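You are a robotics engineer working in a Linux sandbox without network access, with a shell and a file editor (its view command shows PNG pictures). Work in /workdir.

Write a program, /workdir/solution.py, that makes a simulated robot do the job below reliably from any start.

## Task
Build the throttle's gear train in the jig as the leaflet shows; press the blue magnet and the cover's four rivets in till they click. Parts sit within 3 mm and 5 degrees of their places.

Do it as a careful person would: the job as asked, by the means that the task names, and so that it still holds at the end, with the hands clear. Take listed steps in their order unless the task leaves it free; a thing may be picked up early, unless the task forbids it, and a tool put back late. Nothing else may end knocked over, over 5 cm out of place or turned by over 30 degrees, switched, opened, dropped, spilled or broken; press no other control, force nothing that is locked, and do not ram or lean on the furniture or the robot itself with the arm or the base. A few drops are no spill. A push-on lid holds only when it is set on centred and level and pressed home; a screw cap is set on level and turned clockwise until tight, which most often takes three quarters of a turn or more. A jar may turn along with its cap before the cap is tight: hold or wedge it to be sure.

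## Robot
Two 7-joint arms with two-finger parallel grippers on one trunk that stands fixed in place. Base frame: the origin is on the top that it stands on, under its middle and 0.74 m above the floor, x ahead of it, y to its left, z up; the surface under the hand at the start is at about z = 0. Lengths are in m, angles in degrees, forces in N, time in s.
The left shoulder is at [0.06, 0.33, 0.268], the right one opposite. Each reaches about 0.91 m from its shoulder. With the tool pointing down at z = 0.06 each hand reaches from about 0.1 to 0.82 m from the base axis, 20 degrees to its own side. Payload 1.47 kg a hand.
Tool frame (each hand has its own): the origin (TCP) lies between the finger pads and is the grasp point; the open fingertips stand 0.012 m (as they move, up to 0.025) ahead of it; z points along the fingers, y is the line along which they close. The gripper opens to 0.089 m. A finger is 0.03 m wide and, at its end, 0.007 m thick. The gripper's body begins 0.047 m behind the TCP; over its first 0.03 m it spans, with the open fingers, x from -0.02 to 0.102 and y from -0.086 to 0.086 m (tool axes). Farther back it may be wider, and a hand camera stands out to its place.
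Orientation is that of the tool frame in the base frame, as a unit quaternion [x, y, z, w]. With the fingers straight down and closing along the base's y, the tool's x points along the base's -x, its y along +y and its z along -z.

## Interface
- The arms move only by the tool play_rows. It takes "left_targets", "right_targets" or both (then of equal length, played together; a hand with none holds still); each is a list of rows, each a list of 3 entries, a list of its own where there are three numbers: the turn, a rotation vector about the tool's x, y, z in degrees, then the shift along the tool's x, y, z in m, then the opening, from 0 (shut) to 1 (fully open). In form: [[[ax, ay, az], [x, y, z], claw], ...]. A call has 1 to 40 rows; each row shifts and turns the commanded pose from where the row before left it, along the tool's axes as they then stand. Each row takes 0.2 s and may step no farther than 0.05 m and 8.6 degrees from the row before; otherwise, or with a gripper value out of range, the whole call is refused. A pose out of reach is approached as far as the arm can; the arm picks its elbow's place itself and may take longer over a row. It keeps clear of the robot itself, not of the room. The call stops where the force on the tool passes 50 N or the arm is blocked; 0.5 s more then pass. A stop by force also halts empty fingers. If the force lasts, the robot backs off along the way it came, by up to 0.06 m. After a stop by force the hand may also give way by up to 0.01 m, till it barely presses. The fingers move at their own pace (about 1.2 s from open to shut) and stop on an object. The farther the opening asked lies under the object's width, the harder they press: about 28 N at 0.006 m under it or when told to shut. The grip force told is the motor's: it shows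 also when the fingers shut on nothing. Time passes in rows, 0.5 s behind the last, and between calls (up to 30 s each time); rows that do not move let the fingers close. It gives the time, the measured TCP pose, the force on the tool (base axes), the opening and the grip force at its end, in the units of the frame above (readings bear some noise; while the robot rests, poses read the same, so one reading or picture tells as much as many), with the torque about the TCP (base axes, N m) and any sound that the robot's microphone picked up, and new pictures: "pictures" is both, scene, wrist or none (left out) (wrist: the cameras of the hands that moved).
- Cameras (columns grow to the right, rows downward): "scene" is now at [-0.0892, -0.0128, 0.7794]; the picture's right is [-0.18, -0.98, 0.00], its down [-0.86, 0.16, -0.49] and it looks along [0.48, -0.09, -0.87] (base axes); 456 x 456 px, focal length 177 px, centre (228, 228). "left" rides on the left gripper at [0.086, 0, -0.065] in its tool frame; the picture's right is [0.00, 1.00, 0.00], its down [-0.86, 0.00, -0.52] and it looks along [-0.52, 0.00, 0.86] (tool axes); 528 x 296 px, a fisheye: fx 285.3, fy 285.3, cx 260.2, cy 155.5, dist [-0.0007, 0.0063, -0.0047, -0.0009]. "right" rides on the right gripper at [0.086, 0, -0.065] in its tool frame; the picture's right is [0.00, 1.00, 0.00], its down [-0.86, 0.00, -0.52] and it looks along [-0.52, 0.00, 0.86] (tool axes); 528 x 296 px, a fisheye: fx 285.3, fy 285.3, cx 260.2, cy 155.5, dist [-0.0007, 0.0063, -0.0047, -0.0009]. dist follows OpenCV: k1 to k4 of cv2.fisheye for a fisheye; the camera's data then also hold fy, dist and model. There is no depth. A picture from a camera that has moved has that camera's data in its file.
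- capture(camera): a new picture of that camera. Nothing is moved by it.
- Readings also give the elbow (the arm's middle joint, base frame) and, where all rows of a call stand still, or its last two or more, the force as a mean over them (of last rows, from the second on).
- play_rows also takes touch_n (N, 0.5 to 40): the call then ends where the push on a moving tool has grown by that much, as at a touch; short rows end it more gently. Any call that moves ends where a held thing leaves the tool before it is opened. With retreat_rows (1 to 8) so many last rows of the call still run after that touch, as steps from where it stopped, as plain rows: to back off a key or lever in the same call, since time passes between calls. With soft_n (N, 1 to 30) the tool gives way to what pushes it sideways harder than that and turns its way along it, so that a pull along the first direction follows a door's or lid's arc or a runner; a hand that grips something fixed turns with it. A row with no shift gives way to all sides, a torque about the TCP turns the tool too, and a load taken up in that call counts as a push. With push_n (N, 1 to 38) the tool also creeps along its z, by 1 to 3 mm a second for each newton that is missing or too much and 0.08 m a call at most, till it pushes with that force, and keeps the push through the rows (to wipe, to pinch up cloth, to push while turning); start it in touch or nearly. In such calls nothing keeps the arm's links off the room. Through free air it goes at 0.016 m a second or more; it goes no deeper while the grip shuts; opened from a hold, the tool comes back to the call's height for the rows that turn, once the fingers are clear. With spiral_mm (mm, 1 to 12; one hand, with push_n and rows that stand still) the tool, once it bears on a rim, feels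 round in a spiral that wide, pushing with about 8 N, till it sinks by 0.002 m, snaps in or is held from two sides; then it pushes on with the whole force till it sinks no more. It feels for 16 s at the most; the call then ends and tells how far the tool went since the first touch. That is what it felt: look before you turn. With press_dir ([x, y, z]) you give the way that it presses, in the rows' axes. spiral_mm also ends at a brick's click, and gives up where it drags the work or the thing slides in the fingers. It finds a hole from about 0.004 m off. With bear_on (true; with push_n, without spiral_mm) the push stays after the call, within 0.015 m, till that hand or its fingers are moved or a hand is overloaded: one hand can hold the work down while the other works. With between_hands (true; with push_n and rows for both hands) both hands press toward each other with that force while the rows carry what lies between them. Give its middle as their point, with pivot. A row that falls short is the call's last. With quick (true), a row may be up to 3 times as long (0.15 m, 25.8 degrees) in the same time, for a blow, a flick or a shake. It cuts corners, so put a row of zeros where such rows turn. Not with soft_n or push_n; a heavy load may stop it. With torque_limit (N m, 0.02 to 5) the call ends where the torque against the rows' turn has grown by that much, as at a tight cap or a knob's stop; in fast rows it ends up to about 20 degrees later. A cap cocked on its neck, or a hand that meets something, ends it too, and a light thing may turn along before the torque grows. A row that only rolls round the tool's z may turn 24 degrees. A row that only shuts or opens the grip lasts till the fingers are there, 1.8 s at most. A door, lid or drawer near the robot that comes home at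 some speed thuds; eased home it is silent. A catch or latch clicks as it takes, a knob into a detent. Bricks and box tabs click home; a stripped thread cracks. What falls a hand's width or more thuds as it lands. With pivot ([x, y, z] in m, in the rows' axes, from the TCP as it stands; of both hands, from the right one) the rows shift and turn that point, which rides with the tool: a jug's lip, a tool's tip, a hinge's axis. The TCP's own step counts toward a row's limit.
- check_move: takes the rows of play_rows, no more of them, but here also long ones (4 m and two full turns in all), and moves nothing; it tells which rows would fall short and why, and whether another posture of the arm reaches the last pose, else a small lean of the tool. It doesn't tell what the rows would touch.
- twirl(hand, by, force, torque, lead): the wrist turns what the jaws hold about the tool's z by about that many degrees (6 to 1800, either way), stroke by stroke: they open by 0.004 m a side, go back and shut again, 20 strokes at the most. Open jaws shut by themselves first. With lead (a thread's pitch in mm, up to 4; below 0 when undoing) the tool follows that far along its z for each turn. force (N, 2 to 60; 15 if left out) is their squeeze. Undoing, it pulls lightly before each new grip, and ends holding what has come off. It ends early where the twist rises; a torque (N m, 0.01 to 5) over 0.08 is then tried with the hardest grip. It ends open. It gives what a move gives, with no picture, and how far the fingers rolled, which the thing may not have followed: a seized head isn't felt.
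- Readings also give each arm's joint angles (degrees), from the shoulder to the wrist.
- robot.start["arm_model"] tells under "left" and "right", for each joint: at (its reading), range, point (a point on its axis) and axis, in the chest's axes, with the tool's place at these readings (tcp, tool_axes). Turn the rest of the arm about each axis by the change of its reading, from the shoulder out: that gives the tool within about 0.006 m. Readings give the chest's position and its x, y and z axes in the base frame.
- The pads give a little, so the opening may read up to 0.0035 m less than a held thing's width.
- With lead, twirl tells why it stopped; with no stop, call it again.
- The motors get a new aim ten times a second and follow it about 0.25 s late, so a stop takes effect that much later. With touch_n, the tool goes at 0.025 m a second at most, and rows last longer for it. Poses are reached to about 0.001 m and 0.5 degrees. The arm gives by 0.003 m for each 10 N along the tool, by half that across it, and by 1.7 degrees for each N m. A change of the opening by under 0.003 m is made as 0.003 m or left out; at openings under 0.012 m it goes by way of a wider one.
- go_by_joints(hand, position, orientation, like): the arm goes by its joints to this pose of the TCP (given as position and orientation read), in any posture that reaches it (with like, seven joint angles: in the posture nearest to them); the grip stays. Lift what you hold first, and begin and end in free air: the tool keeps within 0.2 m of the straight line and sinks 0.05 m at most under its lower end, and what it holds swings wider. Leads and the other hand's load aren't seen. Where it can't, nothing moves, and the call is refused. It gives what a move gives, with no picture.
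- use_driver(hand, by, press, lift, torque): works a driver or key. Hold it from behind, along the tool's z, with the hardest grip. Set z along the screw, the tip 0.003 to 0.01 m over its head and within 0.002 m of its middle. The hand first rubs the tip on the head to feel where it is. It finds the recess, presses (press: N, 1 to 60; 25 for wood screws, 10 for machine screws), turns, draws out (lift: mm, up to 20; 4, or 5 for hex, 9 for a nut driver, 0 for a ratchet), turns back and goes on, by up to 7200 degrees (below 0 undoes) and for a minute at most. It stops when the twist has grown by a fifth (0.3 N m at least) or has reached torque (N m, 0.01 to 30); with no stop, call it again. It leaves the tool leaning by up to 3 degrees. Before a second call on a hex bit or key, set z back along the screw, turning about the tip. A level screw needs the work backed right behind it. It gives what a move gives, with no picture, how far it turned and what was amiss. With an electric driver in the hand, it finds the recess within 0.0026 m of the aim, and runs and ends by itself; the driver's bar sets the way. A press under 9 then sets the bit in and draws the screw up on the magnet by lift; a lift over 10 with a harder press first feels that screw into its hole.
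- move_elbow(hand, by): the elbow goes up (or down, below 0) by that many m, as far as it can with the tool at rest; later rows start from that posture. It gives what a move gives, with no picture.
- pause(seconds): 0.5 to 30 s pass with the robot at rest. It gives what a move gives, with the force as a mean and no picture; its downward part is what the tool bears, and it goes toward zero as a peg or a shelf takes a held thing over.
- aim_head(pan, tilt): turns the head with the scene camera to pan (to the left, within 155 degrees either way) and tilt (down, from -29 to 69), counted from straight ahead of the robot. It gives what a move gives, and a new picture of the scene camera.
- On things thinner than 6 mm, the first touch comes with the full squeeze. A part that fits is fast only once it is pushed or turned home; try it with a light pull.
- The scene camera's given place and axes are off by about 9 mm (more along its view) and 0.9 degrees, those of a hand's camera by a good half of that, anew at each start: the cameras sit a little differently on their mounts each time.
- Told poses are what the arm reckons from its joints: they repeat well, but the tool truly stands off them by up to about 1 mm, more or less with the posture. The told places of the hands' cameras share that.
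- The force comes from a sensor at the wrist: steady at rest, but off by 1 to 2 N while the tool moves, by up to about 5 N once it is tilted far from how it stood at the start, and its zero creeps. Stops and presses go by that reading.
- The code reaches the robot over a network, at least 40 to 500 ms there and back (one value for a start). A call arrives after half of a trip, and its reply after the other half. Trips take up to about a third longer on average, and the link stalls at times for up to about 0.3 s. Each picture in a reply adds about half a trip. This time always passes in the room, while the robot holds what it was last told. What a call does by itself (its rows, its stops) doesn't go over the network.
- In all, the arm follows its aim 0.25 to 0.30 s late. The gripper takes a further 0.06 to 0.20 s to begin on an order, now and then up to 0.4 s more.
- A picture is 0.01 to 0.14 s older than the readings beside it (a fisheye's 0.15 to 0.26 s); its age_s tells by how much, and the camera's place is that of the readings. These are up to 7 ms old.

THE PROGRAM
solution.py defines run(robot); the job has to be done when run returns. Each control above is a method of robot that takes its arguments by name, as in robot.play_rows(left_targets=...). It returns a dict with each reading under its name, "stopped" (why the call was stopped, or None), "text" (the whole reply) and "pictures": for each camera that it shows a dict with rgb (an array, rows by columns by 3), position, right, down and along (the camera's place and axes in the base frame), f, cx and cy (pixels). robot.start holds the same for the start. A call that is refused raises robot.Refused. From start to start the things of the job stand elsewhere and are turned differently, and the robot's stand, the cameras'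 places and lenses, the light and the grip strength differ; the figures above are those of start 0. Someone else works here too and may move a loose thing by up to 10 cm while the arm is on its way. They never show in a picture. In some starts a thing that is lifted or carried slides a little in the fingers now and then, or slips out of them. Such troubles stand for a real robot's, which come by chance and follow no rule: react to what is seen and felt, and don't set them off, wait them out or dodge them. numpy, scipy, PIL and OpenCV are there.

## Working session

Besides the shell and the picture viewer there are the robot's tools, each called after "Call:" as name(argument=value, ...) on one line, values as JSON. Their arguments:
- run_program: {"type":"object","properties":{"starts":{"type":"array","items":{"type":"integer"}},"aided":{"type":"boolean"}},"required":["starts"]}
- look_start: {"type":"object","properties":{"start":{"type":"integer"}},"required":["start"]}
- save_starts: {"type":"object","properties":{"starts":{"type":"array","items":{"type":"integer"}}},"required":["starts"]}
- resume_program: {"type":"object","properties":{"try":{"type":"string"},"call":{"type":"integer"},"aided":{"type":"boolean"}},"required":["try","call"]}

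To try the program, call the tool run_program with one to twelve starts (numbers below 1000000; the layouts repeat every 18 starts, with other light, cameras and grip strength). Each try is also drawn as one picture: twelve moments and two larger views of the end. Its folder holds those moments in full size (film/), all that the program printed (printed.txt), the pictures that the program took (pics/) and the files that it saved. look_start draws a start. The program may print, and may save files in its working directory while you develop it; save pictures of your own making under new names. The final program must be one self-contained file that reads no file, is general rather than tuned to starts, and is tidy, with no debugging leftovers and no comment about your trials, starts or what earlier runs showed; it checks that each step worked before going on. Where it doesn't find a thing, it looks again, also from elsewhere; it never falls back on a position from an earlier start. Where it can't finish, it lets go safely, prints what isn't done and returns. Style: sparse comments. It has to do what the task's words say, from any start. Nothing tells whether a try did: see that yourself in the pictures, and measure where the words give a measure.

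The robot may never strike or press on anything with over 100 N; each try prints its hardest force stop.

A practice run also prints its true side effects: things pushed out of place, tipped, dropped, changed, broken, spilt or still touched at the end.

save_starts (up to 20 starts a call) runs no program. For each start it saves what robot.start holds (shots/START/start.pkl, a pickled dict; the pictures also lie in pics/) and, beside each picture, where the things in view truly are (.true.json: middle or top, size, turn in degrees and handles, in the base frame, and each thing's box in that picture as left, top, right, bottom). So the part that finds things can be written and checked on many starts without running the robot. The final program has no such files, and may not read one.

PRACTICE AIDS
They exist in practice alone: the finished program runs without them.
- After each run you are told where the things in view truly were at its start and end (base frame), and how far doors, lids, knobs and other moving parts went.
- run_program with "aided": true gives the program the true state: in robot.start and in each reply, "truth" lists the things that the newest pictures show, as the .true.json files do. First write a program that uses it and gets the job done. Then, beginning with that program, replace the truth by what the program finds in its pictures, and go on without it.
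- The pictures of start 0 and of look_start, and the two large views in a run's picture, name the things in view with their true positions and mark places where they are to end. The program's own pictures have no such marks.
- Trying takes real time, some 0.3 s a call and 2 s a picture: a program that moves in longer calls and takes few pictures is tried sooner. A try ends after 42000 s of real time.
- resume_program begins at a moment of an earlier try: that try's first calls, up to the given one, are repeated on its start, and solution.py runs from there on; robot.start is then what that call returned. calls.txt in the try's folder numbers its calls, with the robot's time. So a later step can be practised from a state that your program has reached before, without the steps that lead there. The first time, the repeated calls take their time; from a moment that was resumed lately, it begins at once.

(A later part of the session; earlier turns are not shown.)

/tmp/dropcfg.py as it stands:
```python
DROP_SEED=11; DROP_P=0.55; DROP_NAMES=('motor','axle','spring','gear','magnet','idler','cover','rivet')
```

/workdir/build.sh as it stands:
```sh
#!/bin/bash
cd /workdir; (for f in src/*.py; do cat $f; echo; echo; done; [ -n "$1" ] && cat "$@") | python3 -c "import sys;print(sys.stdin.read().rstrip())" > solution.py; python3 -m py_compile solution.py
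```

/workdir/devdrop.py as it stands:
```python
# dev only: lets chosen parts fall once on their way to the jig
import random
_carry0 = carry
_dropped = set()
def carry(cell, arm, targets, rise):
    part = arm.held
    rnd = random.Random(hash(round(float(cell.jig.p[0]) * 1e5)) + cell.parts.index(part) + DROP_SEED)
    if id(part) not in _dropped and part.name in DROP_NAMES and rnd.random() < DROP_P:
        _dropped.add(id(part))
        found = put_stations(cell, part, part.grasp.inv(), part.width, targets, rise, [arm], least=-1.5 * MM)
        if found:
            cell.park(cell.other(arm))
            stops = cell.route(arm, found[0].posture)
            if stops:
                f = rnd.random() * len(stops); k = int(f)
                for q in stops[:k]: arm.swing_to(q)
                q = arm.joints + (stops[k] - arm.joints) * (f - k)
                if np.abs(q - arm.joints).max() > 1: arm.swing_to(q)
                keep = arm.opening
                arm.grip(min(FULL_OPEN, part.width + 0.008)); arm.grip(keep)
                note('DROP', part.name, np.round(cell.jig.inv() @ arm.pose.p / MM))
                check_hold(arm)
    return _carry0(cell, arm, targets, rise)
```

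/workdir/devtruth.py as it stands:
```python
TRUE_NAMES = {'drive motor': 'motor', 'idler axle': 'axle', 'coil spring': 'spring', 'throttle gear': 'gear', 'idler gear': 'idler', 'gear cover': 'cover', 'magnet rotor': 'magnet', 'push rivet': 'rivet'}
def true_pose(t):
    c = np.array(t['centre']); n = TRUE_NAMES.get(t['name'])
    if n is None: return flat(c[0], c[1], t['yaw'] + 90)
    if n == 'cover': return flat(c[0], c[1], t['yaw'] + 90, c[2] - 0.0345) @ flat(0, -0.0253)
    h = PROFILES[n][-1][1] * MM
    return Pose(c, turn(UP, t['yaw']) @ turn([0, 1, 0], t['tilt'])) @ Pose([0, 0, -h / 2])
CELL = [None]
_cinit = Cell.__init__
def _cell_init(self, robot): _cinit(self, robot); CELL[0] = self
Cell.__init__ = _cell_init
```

Call:
run_program(starts=[2002,2003,2004,2005,2006,2007])

```text
start 2002: the program ran to its end; ended at 837 s after 465 calls; force stops 0; side effects: none; picture: runs/045_start2002/film.png
truly, at the start (base frame, m): drive motor middle [0.474, 0.026, 0.032], turned 110.0 degrees; idler axle middle [0.4, 0.395, 0.029], turned -90.0 degrees; coil spring middle [0.203, 0.09, 0.006], turned 91.0 degrees; throttle gear middle [0.455, 0.236, 0.008], turned -42.0 degrees; idler gear middle [0.49, 0.232, 0.014], turned 4.0 degrees; gear cover middle [0.154, -0.121, 0.035], turned 157.0 degrees; magnet rotor middle [0.494, -0.106, 0.007], turned 55.0 degrees; push rivet middle [0.359, 0.229, 0.007], turned -78.0 degrees; push rivet middle [0.338, -0.06, 0.007], turned 20.0 degrees; push rivet middle [0.318, -0.025, 0.013], turned -95.0 degrees; push rivet middle [0.178, -0.269, 0.007], turned -31.0 degrees; gear train leaflet middle [0.662, 0.084, 0.133], turned -94.0 degrees
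truly, at the end (base frame, m): gear cover middle [0.36, 0.073, 0.113], turned -90.0 degrees; push rivet middle [0.412, 0.047, 0.102], turned 52.0 degrees; push rivet middle [0.317, 0.109, 0.102], turned -180.0 degrees; push rivet middle [0.308, 0.047, 0.102], turned -78.0 degrees
The gear train is built; the magnet and all four rivets clicked.

start 2003: the program ran to its end; ended at 787 s after 445 calls; force stops 0; side effects: none; picture: runs/045_start2003/film.png
truly, at the start (base frame, m): drive motor middle [0.474, 0.349, 0.032], turned 99.0 degrees; idler axle middle [0.4, 0.295, 0.029], turned -90.0 degrees; coil spring middle [0.173, 0.272, 0.006], turned -110.0 degrees; throttle gear middle [0.163, 0.052, 0.008], turned -32.0 degrees; idler gear middle [0.24, 0.138, 0.014], turned 104.0 degrees; gear cover middle [0.406, -0.385, 0.035], turned 166.0 degrees; magnet rotor middle [0.415, -0.257, 0.007], turned -52.0 degrees; push rivet middle [0.473, -0.123, 0.007], turned 64.0 degrees; push rivet middle [0.223, -0.021, 0.007], turned 77.0 degrees; push rivet middle [0.39, -0.168, 0.007], turned 113.0 degrees; push rivet middle [0.463, -0.204, 0.007], turned -33.0 degrees; gear train leaflet middle [0.605, 0.067, 0.133], turned -88.0 degrees
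truly, at the end (base frame, m): gear cover middle [0.36, -0.027, 0.113], turned -90.0 degrees; push rivet middle [0.317, 0.009, 0.102], turned -167.0 degrees; push rivet middle [0.403, 0.009, 0.102], turned 46.0 degrees; push rivet middle [0.412, -0.053, 0.102], turned 30.0 degrees; push rivet middle [0.308, -0.053, 0.102], turned -180.0 degrees
The gear train is built; the magnet and all four rivets clicked.

start 2004: the program ran to its end; ended at 662 s after 392 calls; force stops 0; side effects: none; picture: runs/045_start2004/film.png
truly, at the start (base frame, m): drive motor middle [0.304, 0.415, 0.032], turned 172.0 degrees; idler axle middle [0.4, 0.345, 0.029], turned -90.0 degrees; coil spring middle [0.321, 0.266, 0.006], turned -63.0 degrees; throttle gear middle [0.231, 0.226, 0.008], turned 176.0 degrees; idler gear middle [0.184, 0.094, 0.014], turned -130.0 degrees; gear cover middle [0.397, -0.183, 0.035], turned -70.0 degrees; magnet rotor middle [0.35, 0.127, 0.007], turned -92.0 degrees; push rivet middle [0.389, 0.177, 0.007], turned 165.0 degrees; push rivet middle [0.24, -0.348, 0.007], turned -145.0 degrees; push rivet middle [0.246, 0.027, 0.007], turned 30.0 degrees; push rivet middle [0.328, -0.296, 0.007], turned -129.0 degrees; gear train leaflet middle [0.641, 0.115, 0.133], turned -101.0 degrees
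truly, at the end (base frame, m): gear cover middle [0.36, 0.023, 0.113], turned -90.0 degrees; push rivet middle [0.412, -0.003, 0.102], turned 31.0 degrees; push rivet middle [0.317, 0.059, 0.102], turned 166.0 degrees; push rivet middle [0.308, -0.003, 0.102], turned -151.0 degrees
The gear train is built; the magnet and all four rivets clicked.

start 2005: the program ran to its end; ended at 1095 s after 535 calls; force stops 0; side effects: none; picture: runs/045_start2005/film.png
truly, at the start (base frame, m): drive motor middle [0.37, 0.241, 0.032], turned 112.0 degrees; idler axle middle [0.3, 0.295, 0.029], turned -90.0 degrees; coil spring middle [0.172, 0.094, 0.006], turned 149.0 degrees; throttle gear middle [0.078, 0.209, 0.008], turned -13.0 degrees; idler gear middle [0.188, 0.01, 0.014], turned -167.0 degrees; gear cover middle [0.383, -0.376, 0.035], turned -87.0 degrees; magnet rotor middle [0.114, -0.048, 0.007], turned 162.0 degrees; push rivet middle [0.187, -0.038, 0.007], turned 155.0 degrees; push rivet middle [0.348, -0.133, 0.007], turned 19.0 degrees; push rivet middle [0.343, -0.194, 0.007], turned -35.0 degrees; push rivet middle [0.422, -0.116, 0.007], turned 64.0 degrees; gear train leaflet middle [0.562, -0.029, 0.133], turned -90.0 degrees
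truly, at the end (base frame, m): gear cover middle [0.26, -0.028, 0.113], turned -90.0 degrees; push rivet middle [0.217, 0.009, 0.102], turned 74.0 degrees; push rivet middle [0.312, -0.053, 0.102], turned 13.0 degrees; push rivet middle [0.303, 0.009, 0.102], turned -30.0 degrees; push rivet middle [0.208, -0.053, 0.102], turned 137.0 degrees
The gear train is built; the magnet and all four rivets clicked.

start 2006: the program ran to its end; ended at 847 s after 454 calls; force stops 0; side effects: none; picture: runs/045_start2006/film.png
truly, at the start (base frame, m): drive motor middle [0.253, 0.206, 0.032], turned 175.0 degrees; idler axle middle [0.3, 0.395, 0.029], turned -90.0 degrees; coil spring middle [0.388, 0.26, 0.006], turned 99.0 degrees; throttle gear middle [0.169, 0.272, 0.008], turned 138.0 degrees; idler gear middle [0.141, 0.146, 0.014], turned -136.0 degrees; gear cover middle [0.278, -0.255, 0.035], turned 75.0 degrees; magnet rotor middle [0.417, 0.196, 0.007], turned 120.0 degrees; push rivet middle [0.25, -0.078, 0.007], turned -111.0 degrees; push rivet middle [0.404, -0.194, 0.007], turned 105.0 degrees; push rivet middle [0.25, -0.142, 0.007], turned -76.0 degrees; push rivet middle [0.38, -0.09, 0.007], turned -42.0 degrees; gear train leaflet middle [0.56, 0.03, 0.133], turned -85.0 degrees
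truly, at the end (base frame, m): gear cover middle [0.26, 0.073, 0.113], turned -90.0 degrees; push rivet middle [0.303, 0.109, 0.102], turned -4.0 degrees; push rivet middle [0.208, 0.047, 0.102], turned -131.0 degrees; push rivet middle [0.312, 0.047, 0.102], turned -30.0 degrees; push rivet middle [0.217, 0.109, 0.102], turned 178.0 degrees
The gear train is built; the magnet and all four rivets clicked.

start 2007: the program ran to its end; ended at 716 s after 429 calls; force stops 0; side effects: none; picture: runs/045_start2007/film.png
truly, at the start (base frame, m): drive motor middle [0.303, 0.151, 0.032], turned -127.0 degrees; idler axle middle [0.4, 0.295, 0.029], turned -90.0 degrees; coil spring middle [0.257, 0.3, 0.006], turned 132.0 degrees; throttle gear middle [0.492, 0.134, 0.008], turned 74.0 degrees; idler gear middle [0.193, 0.0, 0.014], turned 38.0 degrees; gear cover middle [0.447, -0.34, 0.035], turned 20.0 degrees; magnet rotor middle [0.452, 0.014, 0.007], turned 109.0 degrees; push rivet middle [0.283, 0.1, 0.007], turned 134.0 degrees; push rivet middle [0.481, -0.155, 0.007], turned -105.0 degrees; push rivet middle [0.379, -0.168, 0.007], turned 18.0 degrees; push rivet middle [0.187, -0.059, 0.007], turned -143.0 degrees; gear train leaflet middle [0.669, -0.084, 0.133], turned -86.0 degrees
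truly, at the end (base frame, m): gear cover middle [0.36, -0.027, 0.113], turned -90.0 degrees; push rivet middle [0.308, -0.053, 0.102], turned -149.0 degrees; push rivet middle [0.317, 0.009, 0.102], turned -171.0 degrees; push rivet middle [0.403, 0.009, 0.102], turned 45.0 degrees; push rivet middle [0.412, -0.053, 0.102], turned 45.0 degrees
The gear train is built; the magnet and all four rivets clicked.
```

View /workdir/runs/045_start2002/film.png

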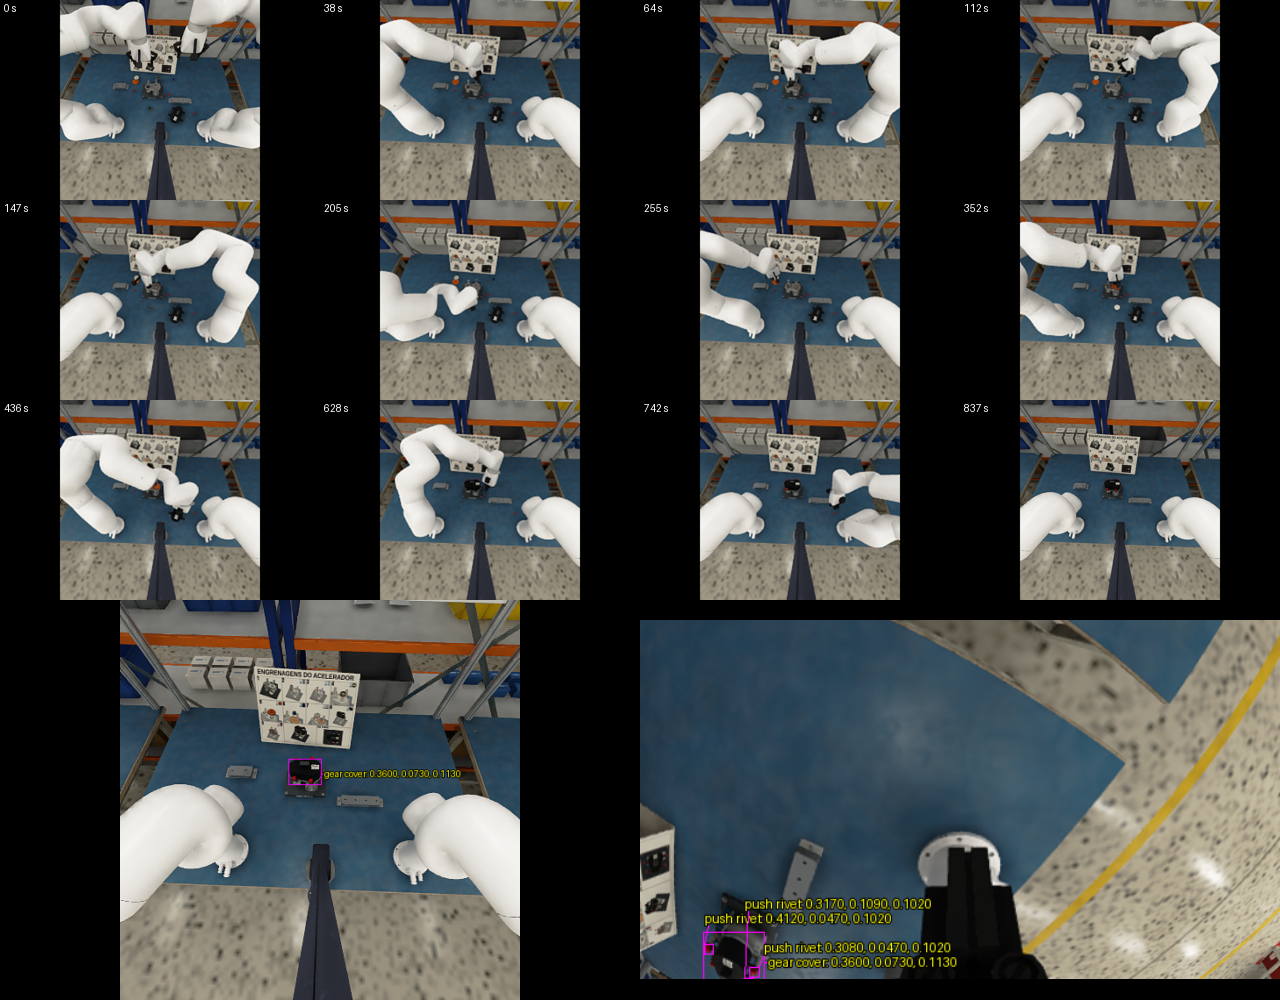

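```bash
cd /workdir; ls runs/045_start2002 runs/045_start2002/film; ls runs/045_start2002/pics | tail -3; tail -5 runs/045_start2002/calls.txt | cut -c1-200
```

```text
runs/045_start2002:
calls.txt
film
film.png
pics
printed.txt
solution.py

runs/045_start2002/film:
00_0s.png
01_38s.png
02_64s.png
03_112s.png
04_147s.png
05_205s.png
06_255s.png
07_352s.png
08_436s.png
09_628s.png
10_742s.png
11_837s.png
492_right.png
504_right.json
504_right.png
461 830.1 s play_rows
462 831.0 s play_rows
463 832.9 s play_rows
464 834.9 s go_by_joints
465 836.8 s go_by_joints
```

```bash
cd /workdir && ls runs | grep 043; cp runs/045_start2002/solution.py /tmp/clean_045.py; ./build.sh devlog.py devtruth.py devstate.py /tmp/dropcfg.py devdrop.py
```

```text
043_start1000
043_start1003
043_start1014
043_start1018
043_start1043
043_start1050
```

Call:
run_program(starts=[1000,1003,1014,1018,1043,1050], aided=true)

```text
start 1000: the program ran to its end; ended at 4643 s after 1903 calls; force stops 1, the hardest at 50 N; side effects: none; picture: runs/046_start1000/film.png
truly, at the start (base frame, m): drive motor middle [0.286, 0.098, 0.032], turned -94.0 degrees; idler axle middle [0.145, 0.138, 0.029], turned -45.0 degrees; coil spring middle [0.398, -0.025, 0.006], turned -32.0 degrees; throttle gear middle [0.177, 0.303, 0.008], turned -136.0 degrees; idler gear middle [0.109, -0.004, 0.014], turned 8.0 degrees; gear cover middle [0.54, -0.205, 0.035], turned 133.0 degrees; magnet rotor middle [0.235, 0.012, 0.007], turned 13.0 degrees; push rivet middle [0.168, -0.138, 0.007], turned -152.0 degrees; push rivet middle [0.458, -0.041, 0.007], turned -93.0 degrees; push rivet middle [0.375, -0.479, 0.007], turned -16.0 degrees; push rivet middle [0.461, -0.15, 0.007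], turned 35.0 degrees; gear train leaflet middle [0.593, 0.045, 0.133], turned -48.0 degrees
truly, at the end (base frame, m): drive motor middle [0.319, -0.093, 0.074], turned -150.0 degrees; throttle gear middle [0.363, -0.136, 0.098], turned -103.0 degrees; idler gear middle [0.337, -0.111, 0.1], turned -52.0 degrees; gear cover middle [0.961, -0.4, 0.033], turned -113.0 degrees; magnet rotor middle [0.363, -0.136, 0.113], turned -38.0 degrees; push rivet middle [0.168, -0.138, 0.007], turned -152.0 degrees; push rivet middle [0.458, -0.041, 0.007], turned -93.0 degrees; push rivet middle [0.375, -0.479, 0.007], turned -16.0 degrees; push rivet middle [0.461, -0.15, 0.007], turned 35.0 degrees
axle: the axle is not between the fingers
axle: the axle is no longer in its holder
axle: the axle is not between the fingers
axle: the axle is no longer in its holder
axle: no grip was found for the axle
magnet: the magnet is not between the fingers
cover: the cover is not between the fingers
looking: no free way for the arm
looking: no free way for the arm
cover: the cover is nowhere to be seen
cover: no place to look from
cover: no place to look from
cover: the cover is nowhere to be seen
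looking: a move was refused: it found no way there; nothing moved
looking: a move was refused: it found no way there; nothing moved
looking: stopped (left hand): the arm was blocked (forearm on something outside)
looking: stopped (left hand): the force on the tool passed its limit at 50 N (the readings are from after the stop)
Stopped, as the cover could not be fitted. Not fitted: cover, rivet, rivet, rivet, rivet.

start 1003: the program ran to its end; ended at 1080 s after 558 calls; force stops 0; side effects: none; picture: runs/046_start1003/film.png
truly, at the start (base frame, m): drive motor middle [0.467, 0.273, 0.032], turned 16.0 degrees; idler axle middle [0.4, 0.345, 0.029], turned -90.0 degrees; coil spring middle [0.206, 0.163, 0.006], turned -76.0 degrees; throttle gear middle [0.301, 0.267, 0.008], turned -63.0 degrees; idler gear middle [0.312, 0.252, 0.02], turned 122.0 degrees; gear cover middle [0.448, -0.122, 0.035], turned 20.0 degrees; magnet rotor middle [0.165, -0.053, 0.007], turned -86.0 degrees; push rivet middle [0.277, 0.046, 0.007], turned -128.0 degrees; push rivet middle [0.259, -0.383, 0.007], turned -31.0 degrees; push rivet middle [0.387, -0.297, 0.007], turned 11.0 degrees; push rivet middle [0.501, -0.248, 0.007], turned 110.0 degrees; gear train leaflet middle [0.662, 0.115, 0.133], turned -86.0 degrees
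truly, at the end (base frame, m): gear cover middle [0.359, 0.022, 0.113], turned -90.0 degrees; push rivet middle [0.412, -0.003, 0.102], turned -14.0 degrees; push rivet middle [0.308, -0.003, 0.102], turned -78.0 degrees; push rivet middle [0.403, 0.059, 0.102], turned 9.0 degrees; push rivet middle [0.317, 0.059, 0.102], turned -146.0 degrees
spring: the spring is not between the fingers
gear: the hand met something
gear: the gear is not between the fingers
The gear train is built; the magnet and all four rivets clicked.

start 1014: the program ran to its end; ended at 1532 s after 472 calls; force stops 0; side effects: none; picture: runs/046_start1014/film.png
truly, at the start (base frame, m): drive motor middle [0.304, 0.415, 0.032], turned 172.0 degrees; idler axle middle [0.4, 0.345, 0.029], turned -90.0 degrees; coil spring middle [0.321, 0.266, 0.006], turned -63.0 degrees; throttle gear middle [0.231, 0.226, 0.008], turned 176.0 degrees; idler gear middle [0.184, 0.094, 0.014], turned -130.0 degrees; gear cover middle [0.397, -0.183, 0.035], turned -70.0 degrees; magnet rotor middle [0.35, 0.127, 0.007], turned -92.0 degrees; push rivet middle [0.389, 0.177, 0.007], turned 165.0 degrees; push rivet middle [0.24, -0.348, 0.007], turned -145.0 degrees; push rivet middle [0.246, 0.027, 0.007], turned 30.0 degrees; push rivet middle [0.328, -0.296, 0.007], turned -129.0 degrees; gear train leaflet middle [0.641, 0.115, 0.133], turned -101.0 degrees
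truly, at the end (base frame, m): drive motor middle [0.36, 0.059, 0.074], turned 14.0 degrees; throttle gear middle [0.36, -0.003, 0.098], turned 117.0 degrees; idler gear middle [0.342, 0.033, 0.103], turned -178.0 degrees; gear cover middle [0.397, -0.183, 0.035], turned -70.0 degrees; magnet rotor middle [0.36, -0.003, 0.113], turned -29.0 degrees; push rivet middle [0.24, -0.348, 0.007], turned -145.0 degrees; push rivet middle [0.246, 0.027, 0.007], turned 30.0 degrees; push rivet middle [0.328, -0.296, 0.007], turned -129.0 degrees
motor: the motor is not between the fingers
spring: the spring is not between the fingers
magnet: the magnet is not between the fingers
magnet: the magnet is not in its place
idler: the idler is not between the fingers
idler: no grip was found for the idler
idler: no grip was found for the idler
Stopped, as the idler could not be fitted. Not fitted: idler, cover, rivet, rivet, rivet, rivet.

start 1018: the program ran to its end; ended at 1243 s after 645 calls; force stops 0; side effects: none; picture: runs/046_start1018/film.png
truly, at the start (base frame, m): drive motor middle [0.286, 0.098, 0.032], turned -94.0 degrees; idler axle middle [0.145, 0.138, 0.029], turned -45.0 degrees; coil spring middle [0.398, -0.025, 0.006], turned -32.0 degrees; throttle gear middle [0.177, 0.303, 0.008], turned -136.0 degrees; idler gear middle [0.109, -0.004, 0.014], turned 8.0 degrees; gear cover middle [0.54, -0.205, 0.035], turned 133.0 degrees; magnet rotor middle [0.235, 0.012, 0.007], turned 13.0 degrees; push rivet middle [0.168, -0.138, 0.007], turned -152.0 degrees; push rivet middle [0.458, -0.041, 0.007], turned -93.0 degrees; push rivet middle [0.375, -0.479, 0.007], turned -16.0 degrees; push rivet middle [0.461, -0.15, 0.007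], turned 35.0 degrees; gear train leaflet middle [0.593, 0.045, 0.133], turned -48.0 degrees
truly, at the end (base frame, m): gear cover middle [0.345, -0.118, 0.113], turned -45.0 degrees; push rivet middle [0.349, -0.062, 0.102], turned 16.0 degrees; push rivet middle [0.4, -0.1, 0.102], turned -158.0 degrees; push rivet middle [0.288, -0.123, 0.102], turned -89.0 degrees; push rivet middle [0.326, -0.173, 0.102], turned -82.0 degrees
spring: the spring is not between the fingers
spring: stopped (right hand): the held thing left the tool
gear: the gear is not between the fingers
rivet: the rivet is not between the fingers
rivet: the rivet is not between the fingers
rivet: the rivet is not in its place
The gear train is built; the magnet and all four rivets clicked.

start 1043: the program ran to its end; ended at 1205 s after 650 calls; force stops 0; side effects: none; picture: runs/046_start1043/film.png
truly, at the start (base frame, m): drive motor middle [0.143, 0.185, 0.032], turned 35.0 degrees; idler axle middle [0.3, 0.445, 0.029], turned -90.0 degrees; coil spring middle [0.106, -0.025, 0.006], turned -157.0 degrees; throttle gear middle [0.167, 0.404, 0.008], turned -85.0 degrees; idler gear middle [0.348, 0.381, 0.014], turned -111.0 degrees; gear cover middle [0.409, -0.176, 0.035], turned -44.0 degrees; magnet rotor middle [0.086, 0.057, 0.007], turned -34.0 degrees; push rivet middle [0.072, 0.162, 0.007], turned -12.0 degrees; push rivet middle [0.278, -0.172, 0.007], turned 18.0 degrees; push rivet middle [0.137, 0.028, 0.007], turned 58.0 degrees; push rivet middle [0.333, -0.041, 0.007], turned 173.0 degrees; gear train leaflet middle [0.544, 0.152, 0.133], turned -87.0 degrees
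truly, at the end (base frame, m): gear cover middle [0.26, 0.123, 0.113], turned -90.0 degrees; push rivet middle [0.208, 0.097, 0.102], turned -163.0 degrees; push rivet middle [0.303, 0.159, 0.102], turned -79.0 degrees; push rivet middle [0.312, 0.097, 0.102], turned -67.0 degrees
motor: the motor is not between the fingers
axle: the axle is not between the fingers
spring: the spring is not between the fingers
gear: the gear is not between the fingers
magnet: the magnet is not between the fingers
magnet: the rivet is not between the fingers
rivet: the rivet is not between the fingers
The gear train is built; the magnet and all four rivets clicked.

start 1050: the program ran to its end; ended at 1839 s after 768 calls; force stops 0; side effects: none; picture: runs/046_start1050/film.png
truly, at the start (base frame, m): drive motor middle [0.304, 0.415, 0.032], turned 172.0 degrees; idler axle middle [0.4, 0.345, 0.029], turned -90.0 degrees; coil spring middle [0.321, 0.266, 0.006], turned -63.0 degrees; throttle gear middle [0.231, 0.226, 0.008], turned 176.0 degrees; idler gear middle [0.184, 0.094, 0.014], turned -130.0 degrees; gear cover middle [0.397, -0.183, 0.035], turned -70.0 degrees; magnet rotor middle [0.35, 0.127, 0.007], turned -92.0 degrees; push rivet middle [0.389, 0.177, 0.007], turned 165.0 degrees; push rivet middle [0.24, -0.348, 0.007], turned -145.0 degrees; push rivet middle [0.246, 0.027, 0.007], turned 30.0 degrees; push rivet middle [0.328, -0.296, 0.007], turned -129.0 degrees; gear train leaflet middle [0.641, 0.115, 0.133], turned -101.0 degrees
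truly, at the end (base frame, m): drive motor middle [0.36, 0.059, 0.074], turned 161.0 degrees; coil spring middle [0.321, 0.266, 0.006], turned -63.0 degrees; throttle gear middle [0.231, 0.226, 0.008], turned 176.0 degrees; idler gear middle [0.13, 0.077, 0.015], turned -47.0 degrees; gear cover middle [0.422, -0.182, 0.035], turned -88.0 degrees; magnet rotor middle [0.35, 0.127, 0.007], turned -92.0 degrees; push rivet middle [0.389, 0.177, 0.007], turned 165.0 degrees; push rivet middle [0.24, -0.348, 0.007], turned -145.0 degrees; push rivet middle [0.482, 0.152, 0.007], turned 30.0 degrees; push rivet middle [0.328, -0.296, 0.007], turned -129.0 degrees
axle: the axle is not between the fingers
axle: the axle is no longer in its holder
axle: the axle could not be measured
axle: no grip was found for the axle
axle: the axle could not be measured
axle: the axle is no longer in its holder
axle: no grip was found for the axle
looking: a move was refused: it found no way there; nothing moved
axle: the axle is nowhere to be seen
axle: the cover is not between the fingers
axle: the idler is not between the fingers
Stopped, as the axle could not be fitted. Not fitted: axle, spring, gear, magnet, idler, cover, rivet, rivet, rivet, rivet.
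```

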